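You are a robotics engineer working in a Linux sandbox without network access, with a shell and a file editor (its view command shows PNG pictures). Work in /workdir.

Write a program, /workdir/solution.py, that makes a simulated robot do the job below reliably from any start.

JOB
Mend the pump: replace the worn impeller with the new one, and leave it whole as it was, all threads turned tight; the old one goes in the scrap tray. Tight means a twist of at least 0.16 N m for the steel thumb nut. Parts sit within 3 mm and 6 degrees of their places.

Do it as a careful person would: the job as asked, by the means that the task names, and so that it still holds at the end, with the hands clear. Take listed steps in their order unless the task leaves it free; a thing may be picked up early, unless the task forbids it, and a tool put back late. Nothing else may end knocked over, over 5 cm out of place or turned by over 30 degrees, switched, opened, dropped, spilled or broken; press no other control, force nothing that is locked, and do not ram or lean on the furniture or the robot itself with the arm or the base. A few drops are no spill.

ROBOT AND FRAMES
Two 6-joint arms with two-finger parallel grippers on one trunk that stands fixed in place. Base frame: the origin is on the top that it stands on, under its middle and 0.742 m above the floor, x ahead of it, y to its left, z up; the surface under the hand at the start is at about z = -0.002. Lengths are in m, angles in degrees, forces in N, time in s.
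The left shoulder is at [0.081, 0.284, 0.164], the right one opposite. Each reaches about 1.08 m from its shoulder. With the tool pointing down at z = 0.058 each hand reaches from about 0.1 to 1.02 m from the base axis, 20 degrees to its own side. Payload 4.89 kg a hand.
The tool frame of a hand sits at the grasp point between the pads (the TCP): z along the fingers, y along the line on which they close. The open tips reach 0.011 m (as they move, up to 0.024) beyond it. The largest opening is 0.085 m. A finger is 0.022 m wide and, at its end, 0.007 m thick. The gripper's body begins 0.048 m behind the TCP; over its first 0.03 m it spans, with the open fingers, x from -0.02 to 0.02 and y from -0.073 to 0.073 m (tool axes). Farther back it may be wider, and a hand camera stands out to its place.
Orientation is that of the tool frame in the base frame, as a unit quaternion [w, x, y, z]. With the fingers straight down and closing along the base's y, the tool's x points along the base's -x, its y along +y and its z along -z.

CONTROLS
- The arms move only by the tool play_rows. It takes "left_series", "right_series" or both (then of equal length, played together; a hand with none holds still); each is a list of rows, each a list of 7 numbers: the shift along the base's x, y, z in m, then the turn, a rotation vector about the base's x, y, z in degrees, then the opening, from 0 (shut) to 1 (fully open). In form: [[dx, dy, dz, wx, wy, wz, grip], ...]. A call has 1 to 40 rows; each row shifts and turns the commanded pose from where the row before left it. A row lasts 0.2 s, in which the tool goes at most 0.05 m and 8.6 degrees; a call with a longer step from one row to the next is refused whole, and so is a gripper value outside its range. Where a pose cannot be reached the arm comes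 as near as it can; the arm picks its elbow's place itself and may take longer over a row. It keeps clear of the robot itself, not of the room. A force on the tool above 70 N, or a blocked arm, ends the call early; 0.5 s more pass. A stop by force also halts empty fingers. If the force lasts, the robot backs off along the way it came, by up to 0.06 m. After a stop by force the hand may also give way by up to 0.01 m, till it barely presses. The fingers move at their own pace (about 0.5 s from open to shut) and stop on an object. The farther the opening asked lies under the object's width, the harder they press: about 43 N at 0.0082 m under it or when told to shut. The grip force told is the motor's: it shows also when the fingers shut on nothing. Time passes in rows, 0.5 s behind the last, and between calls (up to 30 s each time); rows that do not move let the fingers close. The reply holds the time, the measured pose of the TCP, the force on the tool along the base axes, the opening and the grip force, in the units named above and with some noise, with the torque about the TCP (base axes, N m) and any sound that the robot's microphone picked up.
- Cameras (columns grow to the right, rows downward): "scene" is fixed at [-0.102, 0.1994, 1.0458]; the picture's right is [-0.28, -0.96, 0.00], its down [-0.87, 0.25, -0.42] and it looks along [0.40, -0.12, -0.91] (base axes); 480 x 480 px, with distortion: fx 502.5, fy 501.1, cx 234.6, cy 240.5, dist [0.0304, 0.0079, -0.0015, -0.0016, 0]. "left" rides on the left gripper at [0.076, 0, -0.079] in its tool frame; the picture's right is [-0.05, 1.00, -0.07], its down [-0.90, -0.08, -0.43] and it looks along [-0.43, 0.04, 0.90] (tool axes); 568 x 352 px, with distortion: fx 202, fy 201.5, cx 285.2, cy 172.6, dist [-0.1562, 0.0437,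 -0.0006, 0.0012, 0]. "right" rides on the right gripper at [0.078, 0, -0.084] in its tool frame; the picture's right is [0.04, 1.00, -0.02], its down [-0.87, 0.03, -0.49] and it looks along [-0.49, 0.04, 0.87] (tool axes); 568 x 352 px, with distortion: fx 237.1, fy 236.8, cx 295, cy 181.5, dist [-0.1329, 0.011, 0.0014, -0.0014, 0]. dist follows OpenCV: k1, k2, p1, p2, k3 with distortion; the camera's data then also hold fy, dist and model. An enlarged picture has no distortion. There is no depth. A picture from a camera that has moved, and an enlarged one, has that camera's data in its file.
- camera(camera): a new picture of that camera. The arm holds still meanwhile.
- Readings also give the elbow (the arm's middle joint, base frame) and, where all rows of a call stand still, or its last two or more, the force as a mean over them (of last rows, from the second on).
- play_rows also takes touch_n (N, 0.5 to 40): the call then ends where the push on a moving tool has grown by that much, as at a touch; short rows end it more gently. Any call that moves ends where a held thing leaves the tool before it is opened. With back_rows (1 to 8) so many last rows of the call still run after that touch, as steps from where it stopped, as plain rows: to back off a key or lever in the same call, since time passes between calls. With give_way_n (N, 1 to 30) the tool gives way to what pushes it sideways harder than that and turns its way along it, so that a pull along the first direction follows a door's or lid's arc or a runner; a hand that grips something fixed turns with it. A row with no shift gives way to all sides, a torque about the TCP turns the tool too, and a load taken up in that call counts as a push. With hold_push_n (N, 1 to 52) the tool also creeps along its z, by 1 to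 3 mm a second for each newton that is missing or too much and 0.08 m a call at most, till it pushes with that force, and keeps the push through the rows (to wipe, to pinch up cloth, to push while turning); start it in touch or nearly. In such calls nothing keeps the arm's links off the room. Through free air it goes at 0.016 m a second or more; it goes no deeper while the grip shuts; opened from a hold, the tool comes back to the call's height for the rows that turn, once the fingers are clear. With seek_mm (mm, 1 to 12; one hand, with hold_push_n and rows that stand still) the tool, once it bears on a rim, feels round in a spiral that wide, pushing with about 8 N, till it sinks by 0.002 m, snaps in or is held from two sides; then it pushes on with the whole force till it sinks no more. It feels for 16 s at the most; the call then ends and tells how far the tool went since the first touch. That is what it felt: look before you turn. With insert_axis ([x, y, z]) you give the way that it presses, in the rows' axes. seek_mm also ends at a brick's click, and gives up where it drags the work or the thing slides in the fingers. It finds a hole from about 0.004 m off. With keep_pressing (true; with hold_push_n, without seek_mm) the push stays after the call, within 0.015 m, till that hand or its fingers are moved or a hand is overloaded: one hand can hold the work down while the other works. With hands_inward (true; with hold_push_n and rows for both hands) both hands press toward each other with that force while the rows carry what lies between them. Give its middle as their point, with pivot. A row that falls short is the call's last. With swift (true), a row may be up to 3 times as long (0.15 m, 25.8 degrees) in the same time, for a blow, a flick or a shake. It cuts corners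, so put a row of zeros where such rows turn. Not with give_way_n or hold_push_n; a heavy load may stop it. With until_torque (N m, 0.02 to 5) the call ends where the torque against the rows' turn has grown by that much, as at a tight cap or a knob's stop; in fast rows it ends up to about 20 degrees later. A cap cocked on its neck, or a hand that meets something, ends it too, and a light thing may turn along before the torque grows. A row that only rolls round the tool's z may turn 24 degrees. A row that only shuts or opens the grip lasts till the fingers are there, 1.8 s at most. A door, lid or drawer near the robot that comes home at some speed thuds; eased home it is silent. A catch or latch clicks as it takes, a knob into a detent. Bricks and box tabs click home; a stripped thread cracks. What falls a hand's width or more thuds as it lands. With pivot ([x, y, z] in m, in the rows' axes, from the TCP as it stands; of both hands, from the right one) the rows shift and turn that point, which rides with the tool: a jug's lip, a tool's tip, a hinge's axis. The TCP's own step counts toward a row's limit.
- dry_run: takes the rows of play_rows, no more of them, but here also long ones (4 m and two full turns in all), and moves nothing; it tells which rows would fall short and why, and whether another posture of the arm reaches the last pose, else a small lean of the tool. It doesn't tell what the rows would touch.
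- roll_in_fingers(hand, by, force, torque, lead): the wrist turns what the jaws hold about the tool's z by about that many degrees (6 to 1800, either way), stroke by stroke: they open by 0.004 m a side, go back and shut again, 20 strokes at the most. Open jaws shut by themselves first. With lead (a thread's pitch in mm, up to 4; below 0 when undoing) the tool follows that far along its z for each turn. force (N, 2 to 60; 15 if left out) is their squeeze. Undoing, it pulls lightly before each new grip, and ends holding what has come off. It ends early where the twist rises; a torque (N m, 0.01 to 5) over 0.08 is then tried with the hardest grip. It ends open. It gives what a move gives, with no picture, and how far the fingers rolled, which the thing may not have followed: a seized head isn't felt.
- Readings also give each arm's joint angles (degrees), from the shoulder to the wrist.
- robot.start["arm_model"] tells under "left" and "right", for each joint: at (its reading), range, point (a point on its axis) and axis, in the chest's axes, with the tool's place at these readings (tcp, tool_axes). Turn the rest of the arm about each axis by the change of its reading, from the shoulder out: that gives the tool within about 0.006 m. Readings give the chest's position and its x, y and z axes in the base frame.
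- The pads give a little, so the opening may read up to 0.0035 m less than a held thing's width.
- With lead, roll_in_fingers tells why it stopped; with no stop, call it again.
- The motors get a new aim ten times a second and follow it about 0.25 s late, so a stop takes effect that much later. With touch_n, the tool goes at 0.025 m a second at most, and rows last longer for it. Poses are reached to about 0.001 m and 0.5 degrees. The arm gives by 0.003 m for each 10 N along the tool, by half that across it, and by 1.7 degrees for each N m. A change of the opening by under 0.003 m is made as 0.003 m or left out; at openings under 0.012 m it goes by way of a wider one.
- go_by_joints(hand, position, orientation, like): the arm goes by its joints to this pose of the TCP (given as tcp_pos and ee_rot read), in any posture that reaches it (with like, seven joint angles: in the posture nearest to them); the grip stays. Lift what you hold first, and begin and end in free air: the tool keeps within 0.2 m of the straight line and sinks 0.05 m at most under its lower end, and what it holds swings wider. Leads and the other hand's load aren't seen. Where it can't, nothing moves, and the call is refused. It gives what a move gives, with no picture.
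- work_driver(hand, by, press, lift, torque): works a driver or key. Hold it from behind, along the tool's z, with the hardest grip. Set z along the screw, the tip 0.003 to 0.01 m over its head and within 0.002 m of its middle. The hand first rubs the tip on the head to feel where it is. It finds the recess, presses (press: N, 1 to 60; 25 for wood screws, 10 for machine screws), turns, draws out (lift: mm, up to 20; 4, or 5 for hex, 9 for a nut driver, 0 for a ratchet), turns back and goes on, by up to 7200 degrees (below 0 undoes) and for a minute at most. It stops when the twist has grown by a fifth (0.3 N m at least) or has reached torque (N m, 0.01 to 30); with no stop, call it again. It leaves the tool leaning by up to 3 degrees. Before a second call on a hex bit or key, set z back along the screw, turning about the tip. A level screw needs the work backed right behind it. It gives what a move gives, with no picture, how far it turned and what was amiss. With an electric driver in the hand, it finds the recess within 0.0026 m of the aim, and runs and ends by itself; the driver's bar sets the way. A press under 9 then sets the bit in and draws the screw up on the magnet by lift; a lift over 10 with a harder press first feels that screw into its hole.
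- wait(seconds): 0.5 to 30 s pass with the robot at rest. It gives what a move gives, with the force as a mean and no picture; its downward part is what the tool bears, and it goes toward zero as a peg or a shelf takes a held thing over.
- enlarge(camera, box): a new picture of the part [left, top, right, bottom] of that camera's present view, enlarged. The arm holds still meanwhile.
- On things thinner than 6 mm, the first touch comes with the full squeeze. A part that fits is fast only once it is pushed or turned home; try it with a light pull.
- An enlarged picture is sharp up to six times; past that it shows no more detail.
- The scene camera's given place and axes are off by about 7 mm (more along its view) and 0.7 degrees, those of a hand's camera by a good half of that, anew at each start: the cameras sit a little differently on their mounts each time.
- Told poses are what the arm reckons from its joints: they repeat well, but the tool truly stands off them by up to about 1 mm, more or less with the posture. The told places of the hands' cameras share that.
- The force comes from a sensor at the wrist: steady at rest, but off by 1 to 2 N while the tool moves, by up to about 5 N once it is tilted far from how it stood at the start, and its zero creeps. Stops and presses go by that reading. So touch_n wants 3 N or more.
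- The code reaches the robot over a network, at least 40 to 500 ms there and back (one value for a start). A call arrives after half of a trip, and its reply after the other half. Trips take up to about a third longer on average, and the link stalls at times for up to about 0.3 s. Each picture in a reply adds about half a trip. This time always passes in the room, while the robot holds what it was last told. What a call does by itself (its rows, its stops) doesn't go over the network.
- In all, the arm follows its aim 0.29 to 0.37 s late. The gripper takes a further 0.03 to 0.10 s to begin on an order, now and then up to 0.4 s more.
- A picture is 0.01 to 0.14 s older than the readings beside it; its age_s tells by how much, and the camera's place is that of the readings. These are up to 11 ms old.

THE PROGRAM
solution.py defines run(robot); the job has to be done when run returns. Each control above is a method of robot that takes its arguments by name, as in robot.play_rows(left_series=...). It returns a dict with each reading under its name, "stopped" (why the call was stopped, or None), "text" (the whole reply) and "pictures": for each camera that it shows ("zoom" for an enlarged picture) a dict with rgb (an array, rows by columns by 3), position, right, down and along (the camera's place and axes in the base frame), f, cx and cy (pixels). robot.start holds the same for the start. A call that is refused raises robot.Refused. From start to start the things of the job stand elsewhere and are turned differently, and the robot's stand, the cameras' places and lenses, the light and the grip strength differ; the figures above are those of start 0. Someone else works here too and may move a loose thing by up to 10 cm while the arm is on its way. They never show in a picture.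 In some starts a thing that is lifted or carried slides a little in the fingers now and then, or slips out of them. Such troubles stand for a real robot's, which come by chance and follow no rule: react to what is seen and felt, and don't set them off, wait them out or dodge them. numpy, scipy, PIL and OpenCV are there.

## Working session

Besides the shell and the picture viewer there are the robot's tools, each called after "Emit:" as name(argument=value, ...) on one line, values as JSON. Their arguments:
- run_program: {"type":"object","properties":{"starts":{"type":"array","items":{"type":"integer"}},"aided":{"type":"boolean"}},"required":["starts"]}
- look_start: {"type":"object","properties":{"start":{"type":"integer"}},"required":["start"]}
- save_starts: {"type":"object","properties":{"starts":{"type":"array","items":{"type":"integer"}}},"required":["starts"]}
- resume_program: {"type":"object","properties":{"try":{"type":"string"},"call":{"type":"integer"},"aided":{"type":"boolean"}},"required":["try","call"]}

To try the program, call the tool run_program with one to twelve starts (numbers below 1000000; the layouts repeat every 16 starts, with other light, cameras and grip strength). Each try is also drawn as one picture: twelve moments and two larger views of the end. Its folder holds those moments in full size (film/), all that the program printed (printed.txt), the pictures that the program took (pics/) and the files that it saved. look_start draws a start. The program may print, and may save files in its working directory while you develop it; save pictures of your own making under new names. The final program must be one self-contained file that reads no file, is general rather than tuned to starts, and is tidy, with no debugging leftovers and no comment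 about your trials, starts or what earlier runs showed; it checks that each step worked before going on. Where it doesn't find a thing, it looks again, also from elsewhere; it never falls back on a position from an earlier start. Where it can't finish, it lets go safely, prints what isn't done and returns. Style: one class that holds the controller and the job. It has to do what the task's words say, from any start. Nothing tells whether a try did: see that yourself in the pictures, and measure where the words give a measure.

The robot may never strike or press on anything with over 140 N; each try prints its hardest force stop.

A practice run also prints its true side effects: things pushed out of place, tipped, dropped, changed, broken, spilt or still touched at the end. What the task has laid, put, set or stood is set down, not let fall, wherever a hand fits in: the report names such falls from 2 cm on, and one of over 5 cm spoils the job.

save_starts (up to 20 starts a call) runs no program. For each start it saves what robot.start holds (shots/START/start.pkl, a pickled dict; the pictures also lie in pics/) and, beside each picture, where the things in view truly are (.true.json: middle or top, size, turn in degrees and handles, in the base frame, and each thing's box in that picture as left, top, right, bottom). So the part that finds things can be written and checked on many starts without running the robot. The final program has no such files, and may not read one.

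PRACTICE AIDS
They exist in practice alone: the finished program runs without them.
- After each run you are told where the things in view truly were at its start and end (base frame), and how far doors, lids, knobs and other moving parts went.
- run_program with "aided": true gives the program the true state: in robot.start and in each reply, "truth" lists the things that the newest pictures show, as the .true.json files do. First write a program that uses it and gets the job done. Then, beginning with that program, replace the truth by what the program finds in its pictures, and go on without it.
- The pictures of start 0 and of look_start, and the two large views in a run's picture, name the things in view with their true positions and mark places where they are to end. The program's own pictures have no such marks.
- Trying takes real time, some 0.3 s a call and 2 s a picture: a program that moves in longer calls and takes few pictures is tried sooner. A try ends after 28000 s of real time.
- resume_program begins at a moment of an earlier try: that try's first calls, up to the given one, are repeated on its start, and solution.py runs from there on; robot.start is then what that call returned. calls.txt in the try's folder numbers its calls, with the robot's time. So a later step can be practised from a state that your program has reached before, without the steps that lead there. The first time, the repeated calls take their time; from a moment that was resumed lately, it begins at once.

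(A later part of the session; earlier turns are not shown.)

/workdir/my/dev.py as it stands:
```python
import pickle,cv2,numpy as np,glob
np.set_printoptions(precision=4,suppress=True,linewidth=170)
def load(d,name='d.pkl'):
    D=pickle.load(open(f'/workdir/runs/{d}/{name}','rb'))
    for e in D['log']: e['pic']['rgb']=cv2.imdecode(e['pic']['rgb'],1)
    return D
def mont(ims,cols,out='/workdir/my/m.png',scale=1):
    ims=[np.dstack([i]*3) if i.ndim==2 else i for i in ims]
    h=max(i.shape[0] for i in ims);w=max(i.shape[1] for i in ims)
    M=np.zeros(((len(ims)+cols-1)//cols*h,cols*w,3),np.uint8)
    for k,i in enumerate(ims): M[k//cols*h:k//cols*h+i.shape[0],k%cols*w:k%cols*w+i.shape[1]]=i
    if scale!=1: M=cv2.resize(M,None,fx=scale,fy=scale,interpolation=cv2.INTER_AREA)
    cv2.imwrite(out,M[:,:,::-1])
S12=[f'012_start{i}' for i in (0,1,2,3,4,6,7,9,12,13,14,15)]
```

View /workdir/my/m.png

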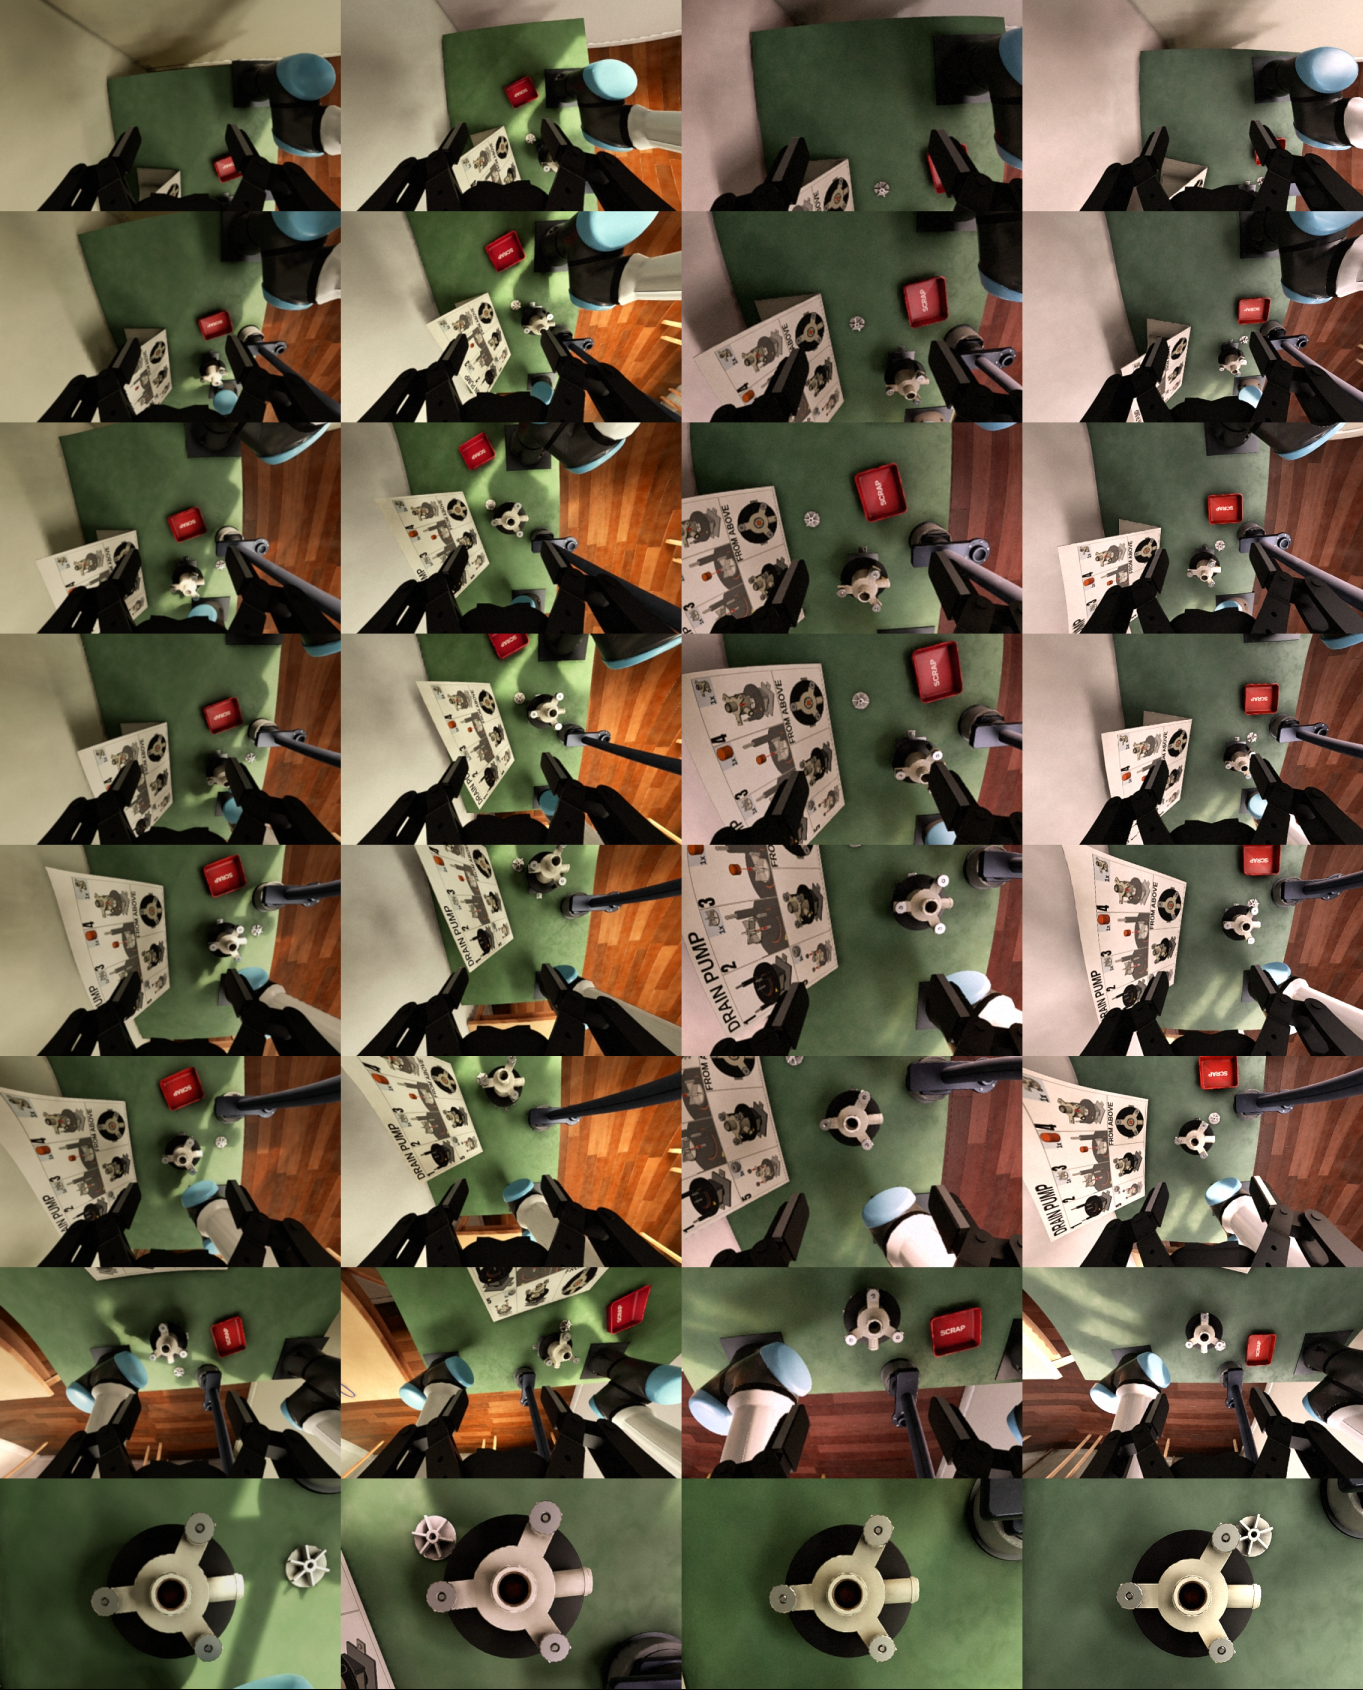

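```bash
cd /workdir/my && cat > v.py <<'E'
import numpy as np, cv2
def project(picture, points):
    d = np.asarray(points, float) - picture["position"]
    depth = np.maximum(d @ picture["along"], 1e-6)
    x, y = d @ picture["right"] / depth, d @ picture["down"] / depth
    k1, k2, p1, p2, k3 = picture.get("dist", np.zeros(5))
    r2 = x * x + y * y
    seen = (r2 < 4) & (1 + 3 * k1 * r2 + 5 * k2 * r2 ** 2 > 0.25)
    r2 = np.minimum(r2, 4)
    gain = 1 + r2 * (k1 + r2 * (k2 + r2 * k3))
    u = x * gain + 2 * p1 * x * y + p2 * (r2 + 2 * x * x)
    v = y * gain + 2 * p2 * x * y + p1 * (r2 + 2 * y * y)
    pixels = np.stack([picture["cx"] + picture["f"] * u, picture["cy"] + picture.get("fy", picture["f"]) * v], -1)
    return np.where(seen[..., None], pixels, -1e4)
def sample(image, picture, points, border=cv2.BORDER_CONSTANT):
    px = project(picture, points).astype(np.float32)
    return cv2.remap(image, px[..., 0], px[..., 1], cv2.INTER_LINEAR, borderMode=border)
def level_grid(centre, half, step):
    n = int(np.ceil(half / step)); t = np.arange(-n, n + 1) * step
    x, y = np.meshgrid(t, t, indexing="ij")
    return np.dstack([x, y, 0 * x]) + centre
def greenness(picture):
    c = np.log(cv2.GaussianBlur(picture["rgb"].astype(np.float32), (0, 0), 1.0) + 12)
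    return np.minimum(c[..., 1] - c[..., 0], c[..., 1] - c[..., 2])
E
python3 -c "
from dev import *; from v import *
ims=[];ims2=[]
for d in S12:
    D=load(d); L=D['log']
    g=[greenness(e['pic']) for e in L[:7]]
    print(d,[round(float(np.median(x[x>0.1])),2) for x in g])
    G=level_grid([0.25,-0.05,0],0.55,0.004)[40:-30]
    m=np.max([sample(x/np.median(x[x>0.1]),e['pic'],G) for x,e in zip(g,L)],0)
    im=np.dstack([np.clip(m*160,0,255)]*3).astype(np.uint8); im[m<0.5,0]=120
    ims.append(im[::-1,::-1])
    if d[9:] in ('0','4','7','12','13','15'):
      for k in (8,9,12,15,16,17,20):
        N=D['feel'][0][0]
        ims2.append(sample(L[k]['pic']['rgb'],L[k]['pic'],level_grid(N,0.017,0.0002)))
mont(ims,4); mont(ims2,7,'m2.png')
"
```

```text
012_start0 [0.16, 0.16, 0.16, 0.16, 0.15, 0.15, 0.15]
012_start1 [0.16, 0.17, 0.16, 0.16, 0.14, 0.15, 0.15]
012_start2 [0.2, 0.2, 0.2, 0.19, 0.17, 0.18, 0.18]
012_start3 [0.16, 0.16, 0.16, 0.16, 0.15, 0.15, 0.15]
012_start4 [0.12, 0.12, 0.12, 0.11, 0.11, 0.12, 0.11]
012_start6 [0.11, 0.11, 0.11, 0.11, 0.11, 0.11, 0.11]
012_start7 [0.18, 0.18, 0.18, 0.17, 0.17, 0.18, 0.18]
012_start9 [0.18, 0.18, 0.17, 0.17, 0.16, 0.17, 0.17]
012_start12 [0.16, 0.16, 0.15, 0.14, 0.13, 0.13, 0.12]
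012_start13 [0.2, 0.2, 0.19, 0.18, 0.19, 0.2, 0.19]
012_start14 [0.16, 0.16, 0.16, 0.16, 0.15, 0.16, 0.16]
012_start15 [0.21, 0.21, 0.21, 0.2, 0.19, 0.2, 0.2]
```

View /workdir/my/m.png

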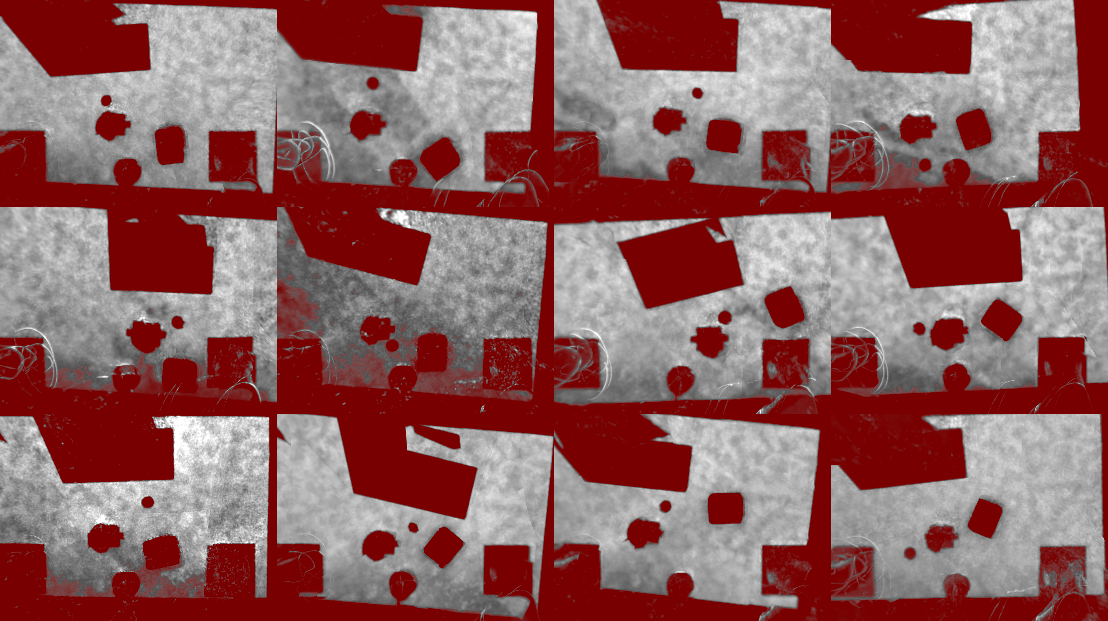

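View /workdir/my/m2.png

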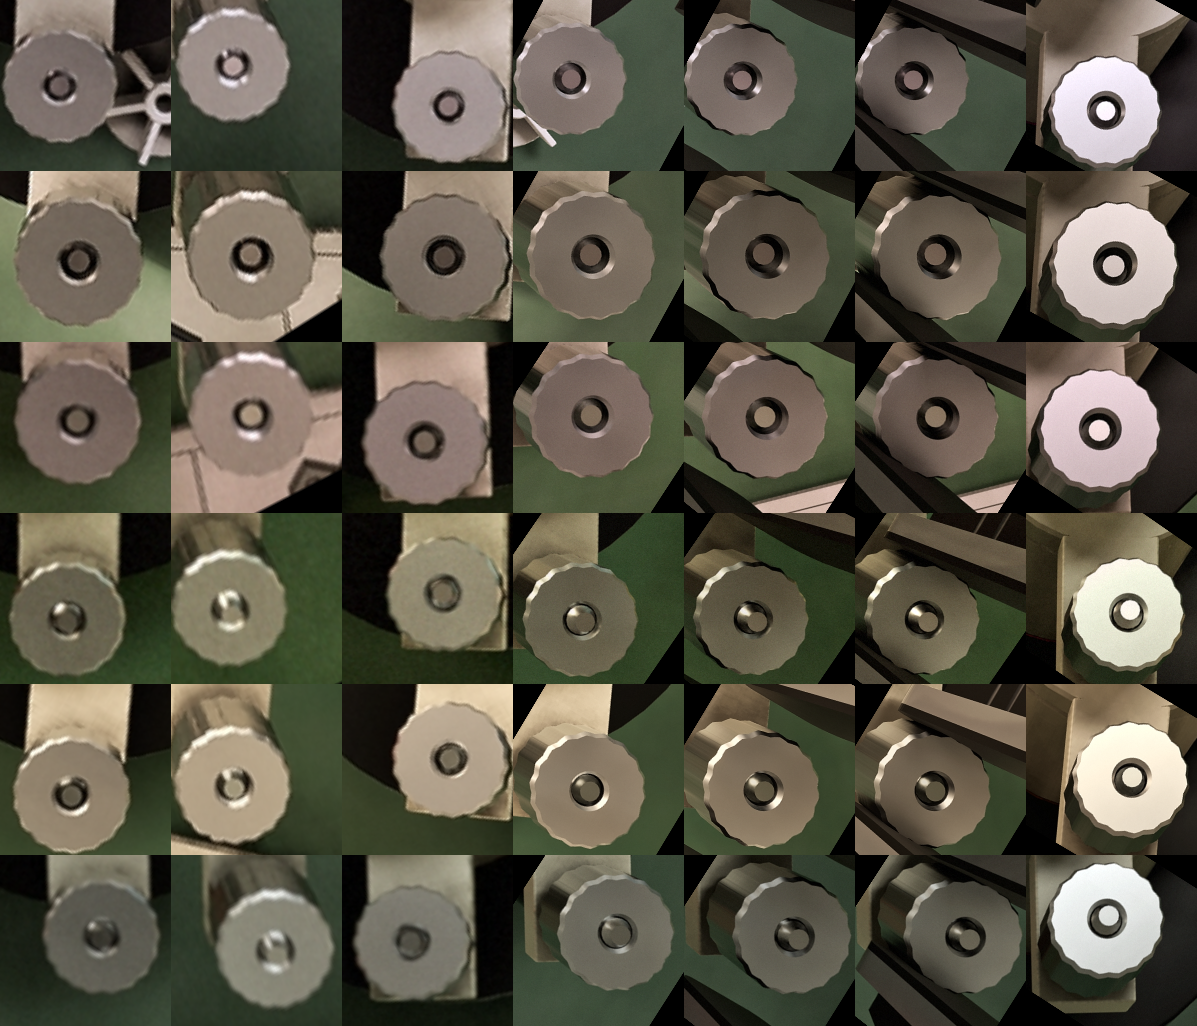

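```bash
cd /workdir/my && cat >> v.py <<'E'
from scipy import ndimage, optimize
from scipy.spatial.transform import Rotation
def tones(picture):
    return np.sqrt(picture["rgb"].astype(np.float32) + 8)
def pixel_size(picture, point):
    return float((np.asarray(point) - picture["position"]) @ picture["along"] / picture["f"])
def edge_field(picture, centre, half, step):
    blur = max(0.7, 0.6 * step / pixel_size(picture, centre))
    grid = level_grid(centre, half, step)
    patch = sample(cv2.GaussianBlur(tones(picture), (0, 0), blur), picture, grid, cv2.BORDER_REPLICATE)
    gx, gy = cv2.Scharr(patch, -1, 0, 1) / 32, cv2.Scharr(patch, -1, 1, 0) / 32
    doubled = ((gx + 1j * gy) ** 2).mean(2)
    return grid, doubled / (np.abs(doubled) + 0.15 ** 2)
def ring_score(field, radius, shift=(0, 0)):
    n = int(radius + np.abs(shift).max() + 4)
    t = np.arange(-n, n + 1.0)
    z = (t[:, None] - shift[0]) + 1j * (t[None] - shift[1])
    weight = np.exp(-0.5 * ((np.abs(z) - radius) / 0.8) ** 2)
    kernel = weight / weight.sum() * np.exp(2j * np.angle(z))
    return sum(cv2.filter2D(np.float32(part(field)), -1, np.float32(part(kernel)), borderType=cv2.BORDER_CONSTANT) for part in (np.real, np.imag))
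def find_rings(picture, guess, radii, reach, spread=0.06):
    step = max(min(radii) / 14, 0.8 * pixel_size(picture, guess), (reach + max(radii)) / 220)
    grid, field = edge_field(picture, guess, reach + 1.2 * max(radii), step)
    near = np.linalg.norm(grid - guess, axis=2) <= reach
    best = (-1.0, guess, 1.0)
    for size in 1 + np.linspace(-spread, spread, 1 + 2 * int(np.ceil(spread * max(radii) / step))):
        scores = [ring_score(field, r * size / step) for r in radii]
        score = np.where(near, (np.mean(scores, 0) + np.min(scores, 0)) / 2, -1)
        at = np.unravel_index(score.argmax(), score.shape)
        if score[at] > best[0]: best = (float(score[at]), grid[at], size)
    return best
def fit_face(picture, centre, rings, size):
    """rings: (radius, side, waves)"""
    px = pixel_size(picture, centre)
    image = cv2.GaussianBlur(tones(picture), (0, 0), 0.7)
    angle = np.linspace(0, 2 * np.pi, 180, endpoint=False)
    out = np.c_[np.cos(angle), np.sin(angle), 0 * angle]
    centre = np.array(centre, float); radii = [r[0] * size for r in rings]
    for band in (0.0006 + 1.5 * px, 0.0004 + px):
        rows, values = [], []
        for k, (_, side, waves) in enumerate(rings):
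            t = side * np.arange(-band - px, band + px, px / 4)
            profile = sample(image, picture, centre + out[:, None] * (radii[k] + t)[None, :, None], cv2.BORDER_REPLICATE)
            slope = 4 * np.sqrt((ndimage.gaussian_filter1d(profile, 2, axis=1, order=1, mode="nearest") ** 2).mean(2))
            floor = np.maximum(0.12, 0.2 * slope.max(1, keepdims=True))
            peak = (slope[:, 1:-1] >= slope[:, :-2]) & (slope[:, 1:-1] > slope[:, 2:]) & (slope[:, 1:-1] > floor)
            has = peak.any(1)
            design = np.zeros((len(angle), 2 + 3 * len(rings)))
            design[:, :2] = out[:, :2]; design[:, 2 + 3 * k] = 1
            if waves: design[:, 3 + 3 * k], design[:, 4 + 3 * k] = np.cos(waves * angle), np.sin(waves * angle)
            rows.append(design[has]); values.append(t[1:-1][peak.argmax(1)][has])
        rows, values = np.vstack(rows), np.concatenate(values)
        weight = np.ones(len(values))
        for width in (band, band / 2, 1.5 * px, px, px, px):
            x = np.linalg.lstsq(rows * weight[:, None], values * weight, rcond=None)[0]
            weight = np.clip(1 - ((values - rows @ x) / max(width, 0.0002)) ** 2, 0, 1)
        centre[:2] += x[:2]; radii = radii + x[2::3]
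    return centre, radii, weight.sum() / len(angle) / len(rings), x
E
cat > t1.py <<'E'
from dev import *; from v import *
import time
NUT=[(0.0040,-1,0),(0.01065,1,18)]
def q2R(q): return Rotation.from_quat([q[1],q[2],q[3],q[0]]).as_matrix()
for d in S12:
    D=load(d); L=D['log']; s=D['T']['pump housing'][0]['size'][0]/0.1255
    N=[np.array([*o['centre'][:2],o['foot_top_z'][1]]) for o in D['T']['steel thumb nut']]
    obs=[];t0=time.time();info=[]
    for e in L[7:15]:
        p=e['pic']
        for i,n in enumerate(N):
            uv=project(p,n)
            if not(15<uv[0]<553 and 15<uv[1]<336): continue
            sc,c,size=find_rings(p,n,[r[0]*s for r in NUT],0.012,0.08)
            c,r,q,x=fit_face(p,c,NUT,s*size)
            A=np.array([p['right'],p['down'],p['along']]).T
            obs.append((i,p['position'],A,A.T@(c-p['position']),r)); info.append((sc,q,np.hypot(*x[6:8])))
    def res(x):
        R=Rotation.from_rotvec(x[3:6]).as_matrix();P=x[6:].reshape(-1,3);o=[]
        for i,C,A,v,r in obs:
            C=C+A@x[:3];v=A@R@v; k=(P[i,2]-C[2])/v[2]; o+=list((C+k*v-P[i])[:2])
        return np.r_[np.array(o)/1e-4,x[:3]/0.005,x[3:6]/0.01]
    f=optimize.least_squares(res,np.r_[np.zeros(6),np.ravel(N)],loss='soft_l1',x_scale=1e-3)
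    P=f.x[6:].reshape(-1,3);R=Rotation.from_rotvec(f.x[3:6]).as_matrix()
    sd=np.sqrt(np.diag(np.linalg.inv(f.jac.T@f.jac)))
    Rb=np.linalg.norm((P-P.mean(0))[:,:2],axis=1)
    rr=np.median([r*(P[i,2]-(C+A@f.x[:3])[2])/(A@R@v)[2] for i,C,A,v,r in obs],0)/(Rb.mean()/0.055)
    info=np.array(info)
    print(d[4:],len(obs),'sc %.2f q %.2f w %.2f'%(info[:,0].min(),info[:,1].min(),info[:,2].mean()*1e3),'rms %.3f'%(f.fun[:-6].std()/10),'t',(f.x[:3]*1e3).round(1),'r',np.degrees(f.x[3:6]).round(2),'dP',((P-N).mean(0)*1e3).round(1),'Rb',(Rb*1e3).round(2),(rr*1e3).round(2),'sdz %.2f'%(sd[8]*1e3))
    fe=[]
    for k,(n,yaw,f0,f1,tcp,o) in enumerate(D['feel']):
        y=np.array([np.sin(np.radians(yaw)),-np.cos(np.radians(yaw)),0])
        if o>0.015 and np.linalg.norm((tcp-P[k//2])[:2])<0.005: fe.append('%.2f/%.1f'%((np.array(tcp)-P[k//2])@y*1e3,(np.array(f1)-f0)@y))
    print('     feel',*fe,'touch %.2f'%((D['touch'][1][2]-P[2,2])*1e3), 'o/s %.2f'%(D['feel'][0][5]/(Rb.mean()/0.055)*1e3))
E
python3 t1.py
```

```text
start0 24 sc 0.52 q 0.58 w 0.15 rms 0.162 t [2.3 4.  5.1] r [-0.05 -0.22 -0.14] dP [-0.2 -0.  -0.2] Rb [52.57 52.53 52.53] [ 3.65 11.14] sdz 0.29
     feel -0.29/1.2 -0.20/2.3 0.02/0.1 -0.11/3.1 0.10/-0.5 0.19/3.8 touch 24.54 o/s 23.45
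start1 24 sc 0.57 q 0.48 w 0.15 rms 0.167 t [ 1.4 -1.4  3.8] r [-0.04  0.1  -0.36] dP [-0.5 -0.   0.1] Rb [53.24 53.31 53.26] [ 3.84 11.06] sdz 0.25
     feel -0.81/0.2 0.02/-4.8 touch 57.61 o/s 23.44
start2 24 sc 0.52 q 0.49 w 0.15 rms 0.147 t [ 0.9 -1.   2. ] r [-0.24  0.4   0.01] dP [0.9 0.1 0.3] Rb [51.82 51.87 51.8 ] [ 3.73 11.06] sdz 0.24
     feel 0.04/-3.6 0.09/0.5 0.24/-2.1 -0.37/2.1 0.52/-0.3 -0.11/-2.5 touch 23.96 o/s 22.39
start3 20 sc 0.43 q 0.51 w 0.13 rms 0.119 t [ 0.1 -0.7 -0.7] r [-0.08 -0.12 -0.08] dP [ 0.3 -0.1  4.2] Rb [54.74 54.7  54.73] [ 3.53 11.23] sdz 3.17
     feel touch 53.41 o/s 0.00
start4 23 sc 0.53 q 0.60 w 0.19 rms 0.160 t [0.3 2.5 3. ] r [0.36 0.25 0.54] dP [-0.3  0.   0.6] Rb [59.78 59.8  59.73] [ 3.85 10.97] sdz 0.25
     feel -0.36/1.1 -0.16/-5.4 0.37/-1.5 -0.10/1.0 -0.46/2.3 0.52/-2.5 touch 23.73 o/s 23.28
start6 24 sc 0.53 q 0.58 w 0.15 rms 0.162 t [-1.1 -0.1 -1.3] r [ 0.43 -0.14  0.58] dP [-0.3  0.   0.3] Rb [52.18 52.16 52.16] [ 3.77 11.03] sdz 0.32
     feel 0.30/-2.6 -0.63/3.0 0.30/-3.3 -0.09/4.1 -0.31/-1.7 0.03/2.8 touch 23.84 o/s 23.09
start7 24 sc 0.55 q 0.55 w 0.17 rms 0.191 t [-0.7  0.8  4.5] r [-0.13 -0.03 -0.11] dP [-0.4  0.1 -1.4] Rb [57.89 57.91 57.79] [ 3.65 11.25] sdz 0.30
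     feel 0.02/-2.8 -0.33/2.9 0.15/-0.3 -0.15/1.9 -0.02/2.2 0.43/1.9 touch 25.26 o/s 22.81
start9 24 sc 0.55 q 0.50 w 0.18 rms 0.169 t [ 0.6 -3.4  0.3] r [-0.33  0.6  -0.67] dP [ 0.4  0.3 -0. ] Rb [57.92 58.02 57.93] [ 3.45 11.1 ] sdz 0.38
     feel -0.66/-3.0 0.25/2.4 -0.02/-3.1 -0.99/0.9 0.89/-3.5 0.50/-0.5 touch 24.81 o/s 23.54
start12 24 sc 0.55 q 0.57 w 0.15 rms 0.136 t [ 3.5 -0.4  0.6] r [-0.15  0.46 -1.14] dP [ 0.7 -0.2  0.2] Rb [54.05 53.98 53.99] [ 3.73 11.08] sdz 0.44
     feel -0.16/0.5 0.87/-0.0 -0.13/-2.8 -0.74/-0.6 1.26/-1.7 0.39/-2.0 touch 23.85 o/s 22.81
start13 24 sc 0.53 q 0.50 w 0.15 rms 0.147 t [ 3.1 -0.9  2.5] r [-0.17  0.53 -0.27] dP [ 0.1 -0.3  0.3] Rb [54.22 54.15 54.17] [ 3.7  11.13] sdz 0.24
     feel -0.15/2.5 -0.29/2.5 -0.15/2.8 -0.71/3.1 0.24/2.5 -0.47/2.6 touch 24.43 o/s 22.33
start14 24 sc 0.49 q 0.52 w 0.16 rms 0.149 t [ 1.9 -0.7  2.9] r [-0.26 -0.48  0.49] dP [ 0.4 -0.2 -0.7] Rb [54.73 54.86 54.73] [ 3.77 11.06] sdz 0.24
     feel 0.38/-2.6 -1.27/-0.4 touch 59.25 o/s 23.19
start15 24 sc 0.56 q 0.48 w 0.14 rms 0.135 t [-3.2 -2.1  3.7] r [-0.07  0.19 -0.56] dP [-0.3  0.1  0.5] Rb [53.33 53.33 53.26] [ 3.7  11.13] sdz 0.26
     feel -0.42/1.3 0.46/2.0 -0.51/1.3 -0.61/-2.1 0.76/1.4 -0.16/0.9 touch 23.95 o/s 22.70
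```

```bash
cd /workdir/my && python3 - <<'E'
s=open('t1.py').read()
s=s.replace("NUT=[(0.0040,-1,0),(0.01065,1,18)]","NUT=[(0.00375,-1,0),(0.0111,1,18)]").replace("for e in L[7:15]:","for j,e in enumerate(L[7:39]):")
s=s.replace("if not(15<uv[0]<553 and 15<uv[1]<336): continue","if not(15<uv[0]<553 and 15<uv[1]<336) or (j>=8 and (i!=(j-8)//6 or e['tag']=='nutgrip')): continue")
s=s.replace("for d in S12:","for d in [x for x in S12 if x[9:] not in ('1','3','14')]:")
s+="""    if d[9:]=='12': print((f.fun[:-6].reshape(-1,2).T*10).round().astype(int))
"""
open('t1.py','w').write(s)
E
python3 t1.py
```

```text
start0 36 sc 0.52 q 0.54 w 0.16 rms 0.164 t [2.1 3.8 4.4] r [-0.14 -0.17 -0.11] dP [-0.3 -0.  -0.1] Rb [52.7  52.67 52.66] [ 3.77 11.04] sdz 0.25
     feel -0.20/1.2 -0.19/2.3 -0.11/0.1 -0.02/3.1 0.02/-0.5 0.04/3.8 touch 24.47 o/s 23.39
start2 36 sc 0.52 q 0.37 w 0.15 rms 0.175 t [ 1.2 -1.2  1.9] r [-0.29  0.33  0.24] dP [0.8 0.1 0.5] Rb [51.8  51.89 51.8 ] [ 3.82 11.01] sdz 0.22
     feel 0.03/-3.6 -0.12/0.5 0.26/-2.1 -0.17/2.1 0.24/-0.3 -0.10/-2.5 touch 23.83 o/s 22.39
start4 35 sc 0.55 q 0.51 w 0.19 rms 0.176 t [-0.2  2.3  2.3] r [0.28 0.41 0.36] dP [-0.4 -0.   0.7] Rb [60.05 59.95 60.04] [ 3.93 10.95] sdz 0.20
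     feel -0.28/1.1 0.12/-5.4 0.11/-1.5 -0.28/1.0 -0.39/2.3 0.10/-2.5 touch 23.93 o/s 23.19
start6 36 sc 0.53 q 0.53 w 0.15 rms 0.173 t [-1.7 -0.1 -1.6] r [0.4  0.06 0.29] dP [-0.3  0.   0.4] Rb [52.23 52.24 52.26] [ 3.81 10.98] sdz 0.29
     feel 0.20/-2.6 -0.34/3.0 0.06/-3.3 -0.29/4.1 -0.00/-1.7 -0.11/2.8 touch 23.82 o/s 23.06
start7 36 sc 0.54 q 0.56 w 0.18 rms 0.235 t [-1.3  0.3  3.5] r [-0.29  0.13 -0.24] dP [-0.5  0.  -1.1] Rb [58.15 58.17 58.2 ] [ 3.73 11.09] sdz 0.27
     feel 0.03/-2.8 -0.08/2.9 -0.19/-0.3 -0.13/1.9 0.04/2.2 -0.04/1.9 touch 25.46 o/s 22.69
start9 36 sc 0.54 q 0.50 w 0.18 rms 0.200 t [ 1.9 -3.6 -0.3] r [-0.4   0.18  0.1 ] dP [ 0.3  0.3 -0.1] Rb [58.18 58.2  58.19] [ 3.75 10.97] sdz 0.29
     feel -0.07/-3.0 -0.34/2.4 0.13/-3.1 -0.14/0.9 -0.12/-3.5 0.16/-0.5 touch 24.94 o/s 23.44
start12 36 sc 0.58 q 0.57 w 0.15 rms 0.150 t [ 4.9 -0.3 -0.3] r [-0.16 -0.04 -0.31] dP [ 0.6 -0.2  0.4] Rb [54.14 54.15 54.11] [ 3.87 10.99] sdz 0.28
     feel 0.34/0.5 0.05/-0.0 0.14/-2.8 0.15/-0.6 0.32/-1.7 0.24/-2.0 touch 23.68 o/s 22.76
[[-20  -8  -9  33  -9 -11   0  -2  12  -2   3  -3   4 -10 -24  19  14   6   1  18   8  18  16  33  -6 -47   0  -8  -1 -15  -4   9   2 -10  10  -6]
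 [ 34 -25  23  -5 -31  23   3  16 -14   6   1   3 -14  -2 -12  19  -1   4 -10 -29   7  -4  14 -20   1  -8  -4   6  15 -11  10   6 -23  -9  13   2]]
start13 36 sc 0.57 q 0.51 w 0.16 rms 0.156 t [ 3.  -0.9  2.4] r [-0.17  0.53 -0.13] dP [ 0.1 -0.3  0.4] Rb [54.18 54.13 54.18] [ 3.81 11.01] sdz 0.22
     feel -0.14/2.5 -0.41/2.5 -0.05/2.8 -0.56/3.1 0.10/2.5 -0.45/2.6 touch 24.48 o/s 22.34
start15 36 sc 0.53 q 0.46 w 0.15 rms 0.145 t [-2.5 -2.1  3.9] r [-0.01 -0.05  0.04] dP [-0.3  0.1  0.3] Rb [53.28 53.29 53.25] [ 3.78 11.09] sdz 0.23
     feel -0.22/1.3 -0.06/2.0 -0.23/1.3 -0.06/-2.1 0.12/1.4 -0.16/0.9 touch 24.15 o/s 22.71
```

```bash
cd /workdir/my && cat > t2.py <<'E'
from dev import *; from v import *
import os
NUT=[(0.0038,-1,0),(0.0110,1,18)]
if not os.path.exists('obs.pkl'):
  O={}
  for d in [x for x in S12 if x[9:] not in ('1','3','14')]:
    D=load(d); L=D['log']; s=D['T']['pump housing'][0]['size'][0]/0.1255
    N=[np.array([*o['centre'][:2],o['foot_top_z'][1]]) for o in D['T']['steel thumb nut']]
    obs=[]
    for j,e in enumerate(L[7:39]):
        p=e['pic']
        for i,n in enumerate(N):
            uv=project(p,n)
            if not(15<uv[0]<553 and 15<uv[1]<336) or (j>=8 and (i!=(j-8)//6 or e['tag']=='nutgrip')): continue
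            sc,c,size=find_rings(p,n,[r[0]*s for r in NUT],0.012,0.08)
            c,r,q,x=fit_face(p,c,NUT,s*size)
            A=np.array([p['right'],p['down'],p['along']]).T
            obs.append((i,p['position'],A,A.T@(c-p['position']),r,j))
    O[d]=(obs,N,D['feel'],D['touch'])
  pickle.dump(O,open('obs.pkl','wb'))
O=pickle.load(open('obs.pkl','rb'))
for name,pri in (('f',[1,0,0,0,0]),('f,c',[1,1,1,0,0]),('f,asp',[1,0,0,1,0]),('all',[1,1,1,1,1])):
  print(name)
  for d,(obs,N,feel,touch) in O.items():
    def res(x):
        R=Rotation.from_rotvec(x[3:6]).as_matrix();P=x[6:15].reshape(-1,3);o=[];e=x[15:]*pri
        for i,C,A,v,r,j in obs:
            v=v/v[2]; g=1+e[0]+e[4]*(v[0]**2+v[1]**2); v=np.array([v[0]*g+e[1],v[1]*(g+e[3])+e[2],1])
            C=C+A@x[:3];v=A@R@v; k=(P[i,2]-C[2])/v[2]; o+=list((C+k*v-P[i])[:2])
        return np.r_[np.array(o)/1e-4,x[:3]/0.005,x[3:6]/0.01,x[15:]/0.02]
    f=optimize.least_squares(res,np.r_[np.zeros(6),np.ravel(N),np.zeros(5)],loss='soft_l1',x_scale=1e-3)
    P=f.x[6:15].reshape(-1,3)
    fe=[(np.array(tcp)-P[k//2])@np.array([np.sin(np.radians(yaw)),-np.cos(np.radians(yaw)),0])*1e3 for k,(n,yaw,f0,f1,tcp,o) in enumerate(feel)]
    print('  ',d[9:],'rms %.3f'%(f.fun[:-11].std()/10),(f.x[15:]*100).round(2),'feel %.2f'%np.sqrt(np.mean(np.square(fe))),'touch %.2f'%((touch[1][2]-P[2,2])*1e3))
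    if d[9:]=='7' and name=='all': print(np.vstack([[o[5] for o in obs],(f.fun[:-11].reshape(-1,2).T*10).round().astype(int)]))
E
python3 t2.py
```

```text
f
   0 rms 0.165 [0.21 0.   0.   0.   0.  ] feel 0.13 touch 24.42
   2 rms 0.160 [0.36 0.   0.   0.   0.  ] feel 0.17 touch 23.83
   4 rms 0.157 [0.41 0.   0.   0.   0.  ] feel 0.23 touch 23.88
   6 rms 0.151 [0.29 0.   0.   0.   0.  ] feel 0.20 touch 23.81
   7 rms 0.214 [0.74 0.   0.   0.   0.  ] feel 0.13 touch 25.64
   9 rms 0.180 [0.26 0.   0.   0.   0.  ] feel 0.13 touch 24.64
   12 rms 0.151 [-0.07  0.    0.    0.    0.  ] feel 0.23 touch 23.71
   13 rms 0.154 [0.05 0.   0.   0.   0.  ] feel 0.34 touch 24.50
   15 rms 0.143 [-0.31  0.    0.    0.    0.  ] feel 0.15 touch 24.15
f,c
   0 rms 0.162 [-0.03 -0.25  0.4   0.    0.  ] feel 0.12 touch 24.41
   2 rms 0.157 [ 0.48  0.19 -0.5   0.    0.  ] feel 0.17 touch 23.85
   4 rms 0.153 [0.2  0.01 0.53 0.   0.  ] feel 0.23 touch 23.78
   6 rms 0.151 [0.22 0.21 0.23 0.   0.  ] feel 0.20 touch 23.80
   7 rms 0.212 [ 0.64 -0.35  0.41  0.    0.  ] feel 0.14 touch 25.59
   9 rms 0.176 [ 0.14 -0.11  0.3   0.    0.  ] feel 0.13 touch 24.67
   12 rms 0.148 [-0.2   0.19  0.4   0.    0.  ] feel 0.23 touch 23.71
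   13 rms 0.153 [ 0.06 -0.19 -0.08  0.    0.  ] feel 0.34 touch 24.50
   15 rms 0.142 [-0.21 -0.27 -0.31  0.    0.  ] feel 0.15 touch 24.18
f,asp
   0 rms 0.164 [ 0.35  0.    0.   -0.16  0.  ] feel 0.13 touch 24.42
   2 rms 0.160 [0.32 0.   0.   0.04 0.  ] feel 0.18 touch 23.84
   4 rms 0.157 [ 0.41  0.    0.   -0.    0.  ] feel 0.23 touch 23.88
   6 rms 0.151 [ 0.19 -0.    0.    0.15  0.  ] feel 0.20 touch 23.78
   7 rms 0.212 [0.7  0.   0.   0.12 0.  ] feel 0.13 touch 25.60
   9 rms 0.179 [ 0.29  0.    0.   -0.06  0.  ] feel 0.13 touch 24.63
   12 rms 0.147 [-0.18  0.    0.    0.17  0.  ] feel 0.23 touch 23.77
   13 rms 0.151 [-0.16 -0.    0.    0.26  0.  ] feel 0.34 touch 24.45
   15 rms 0.144 [-0.3   0.    0.   -0.02  0.  ] feel 0.15 touch 24.15
all
   0 rms 0.159 [ 0.14 -0.12  0.83 -0.14 -1.2 ] feel 0.13 touch 24.42
   2 rms 0.155 [ 0.38  0.28 -0.37 -0.05  1.74] feel 0.17 touch 23.87
   4 rms 0.152 [ 0.08  0.16  0.1  -0.07  1.76] feel 0.23 touch 23.78
   6 rms 0.149 [-0.01  0.36 -0.05  0.11  1.5 ] feel 0.20 touch 23.74
   7 rms 0.210 [ 0.5  -0.24  0.27  0.11  1.18] feel 0.14 touch 25.55
[[  0   0   0   1   1   1   2   2   2   3   3   3   4   4   4   5   5   5   6   6   6   7   7   7   8   9  11  13  14  15  17  19  20  21  23  25]
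 [-22  -1 -24  51   2   6 -27  10  43   0  -7  -5  30  22  -2  35   3  17  10 -15 -14 -15 -20  44   6   4 -15 -32   5  -2   4  -3  -1 -10  11 -21]
 [  2  13   7 -70 -24  -1 -30 -20 -10 -34  39   6  25   8  -4  12 -10  15   5  49   6  -4 -22  -5  21  34 -15  -1  20  -1 -13   1 -25   6 -11   4]]
   9 rms 0.175 [ 0.16 -0.11  0.25 -0.05  0.24] feel 0.13 touch 24.66
   12 rms 0.145 [-0.32  0.18  0.44  0.18 -0.16] feel 0.23 touch 23.75
   13 rms 0.149 [-0.16 -0.23  0.08  0.29 -0.62] feel 0.34 touch 24.41
   15 rms 0.143 [-0.14 -0.35 -0.3  -0.03 -0.54] feel 0.15 touch 24.19
```

```bash
cd /workdir/my && cat > t3.py <<'E'
from dev import *; from v import *
NUT=[(0.0038,-1,0),(0.0110,1,18)]
D=load('012_start7'); L=D['log']; s=D['T']['pump housing'][0]['size'][0]/0.1255
N=[np.array([*o['centre'][:2],o['foot_top_z'][1]]) for o in D['T']['steel thumb nut']]
ims=[]
for j,i in ((1,0),(2,2),(7,2),(8,0),(13,0)):
    p=L[7+j]['pic']
    sc,c,size=find_rings(p,N[i],[r[0]*s for r in NUT],0.012,0.08)
    c,r,q,x=fit_face(p,c,NUT,s*size); print(r,q,pixel_size(p,c))
    a=np.linspace(0,2*np.pi,900,endpoint=False);t=np.r_[np.linspace(0.0028,0.0052,50),np.linspace(0.010,0.0135,90)]
    pts=c+t[:,None,None]*np.c_[np.cos(a),np.sin(a),0*a][None]
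    im=sample(p['rgb'],p,pts).copy()
    for rr in r: im[np.abs(t-rr).argmin(),::6]=(255,0,0)
    ims.append(im)
mont(ims,1)
E
python3 t3.py
```

```text
[0.0038 0.0119] 0.5656673025240313 0.0004160586402272929
[0.004  0.0119] 0.6097149873548438 0.000331028451631188
[0.004  0.0119] 0.5515497384949206 0.000381775736013483
[0.0043 0.0116] 0.8399327668000549 8.81250058270619e-05
[0.0043 0.0117] 0.9845511174213534 8.833454574334334e-05
```

View /workdir/my/m.png

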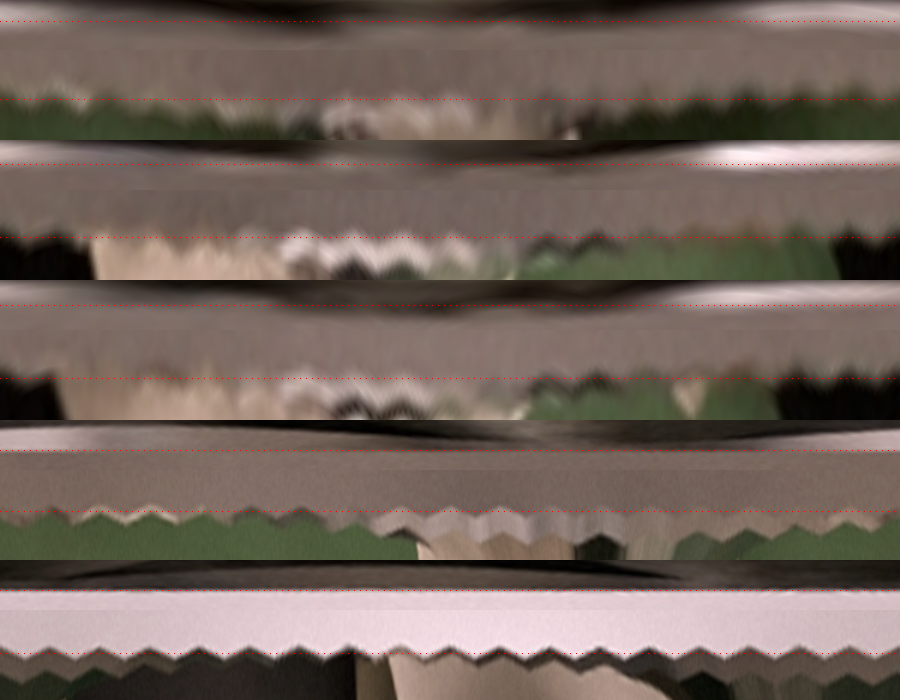

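```bash
cd /workdir/my && cat > t4.py <<'E'
from dev import *; from v import *
import json
def pic(f):
    p=json.load(open(f+'.json')); p={k:(np.array(v) if isinstance(v,list) else v) for k,v in p.items()}; p['rgb']=cv2.imread(f+'.png')[:,:,::-1].copy()
    A=np.array([p['right'],p['down'],p['along']]).T
    p['position']=p['position']+A@[.0021,.0038,.0044]; A=A@Rotation.from_rotvec([-.14,-.17,-.11],degrees=True).as_matrix()
    p['right'],p['down'],p['along']=A.T; return p
s=0.958; ims=[]
for f,c,r in (('007_start0/pics/085_zoom',[.1873,.055,.1353],0.011),('007_start0/pics/108_zoom',[.1873,.055,.098],0.0074),('008_start0/pics/137_zoom',[.1873,.055,.0847],0.006),('008_start0/pics/169_zoom',[.278,.082,.0133],0.006),('008_start0/pics/166_zoom',[.278,.082,.0133],0.006),('008_start0/pics/159_zoom',[.1873,.055,.093],0.0022)):
    p=pic('../runs/'+f); sc,c2,size=find_rings(p,np.array(c),[r],0.002,0.15); print(f,sc,c2,r*size/s)
    a=np.linspace(0,2*np.pi,300,endpoint=False);t=np.arange(0,0.018,0.00005)*s
    im=sample(p['rgb'],p,c2+t[:,None,None]*np.c_[np.cos(a),np.sin(a),0*a][None]).copy()
    for k in range(18): im[k*20,:10]=(255,0,0); im[k*20,::15]=(255,0,0); cv2.putText(im,str(k),(10,k*20+4),0,0.35,(255,255,0))
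    ims.append(im)
mont(ims,3)
E
python3 t4.py
```

```text
007_start0/pics/085_zoom 0.9062986373901367 [0.1865 0.055  0.1353] 0.012056367432150314
007_start0/pics/108_zoom 0.8674330115318298 [0.1862 0.0545 0.098 ] 0.007724425887265136
008_start0/pics/137_zoom 0.5247222185134888 [0.1882 0.0567 0.0847] 0.005636743215031316
008_start0/pics/169_zoom 0.7142207622528076 [0.278  0.082  0.0133] 0.006263048016701462
008_start0/pics/166_zoom 0.6725395917892456 [0.278  0.0824 0.0133] 0.006263048016701462
008_start0/pics/159_zoom 0.7254577875137329 [0.1873 0.0553 0.093 ] 0.002296450939457203
```

View /workdir/my/m.png

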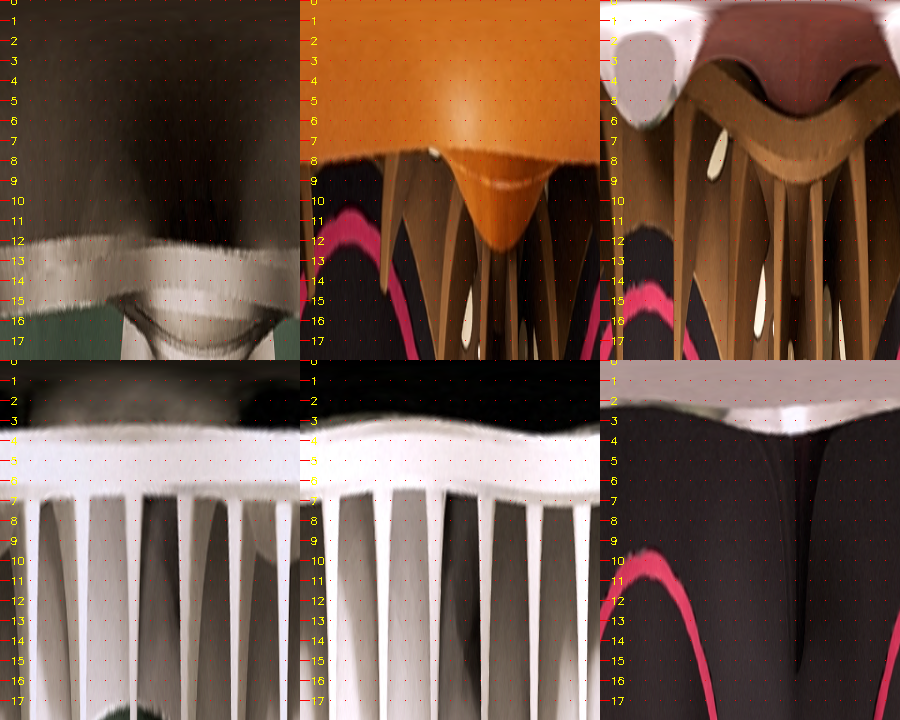

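```bash
cd /workdir/my && cat > t5.py <<'E'
from dev import *; from v import *
def bench_mask(picture):
    c = np.log(cv2.GaussianBlur(picture["rgb"].astype(np.float32), (0, 0), 1.0) + 6)
    G=level_grid([0.22,0,0],0.4,0.01)[25:55]
    px=sample(c,picture,G).reshape(-1,3); px=px[px.min(1)>2.5]
    g=lambda c:c@np.float32([-0.7,1,-0.3])
    lo,hi=np.percentile(g(px),[50,85]); b=np.median(px[(g(px)>=lo)&(g(px)<=hi)],0)
    d=c-b.astype(np.float32)
    return g(d),d[...,1]-d[...,2],d[...,1]
ims=[]
for d in ('012_start3','012_start4','012_start6','012_start12','012_start15'):
    L=load(d)['log']
    for k in (2,6,7):
        g,b,l=bench_mask(L[k]['pic'])
        im=np.zeros(g.shape+(3,),np.uint8); im[g>-0.22]=(0,0,200); im[g>-0.18]=(0,160,200);im[g>-0.14]=(0,200,0); im[g>-0.10]=(220,220,0); im[g>-0.06]=(255,255,255)
        im[(g>-0.14)&(b<-0.22)]=(255,0,255); im[(g>-0.14)&(l<-1.1)]=(255,0,0)
        ims.append(im)
mont(ims,3,scale=0.65)
E
python3 t5.py
```

```text
(no output)
```

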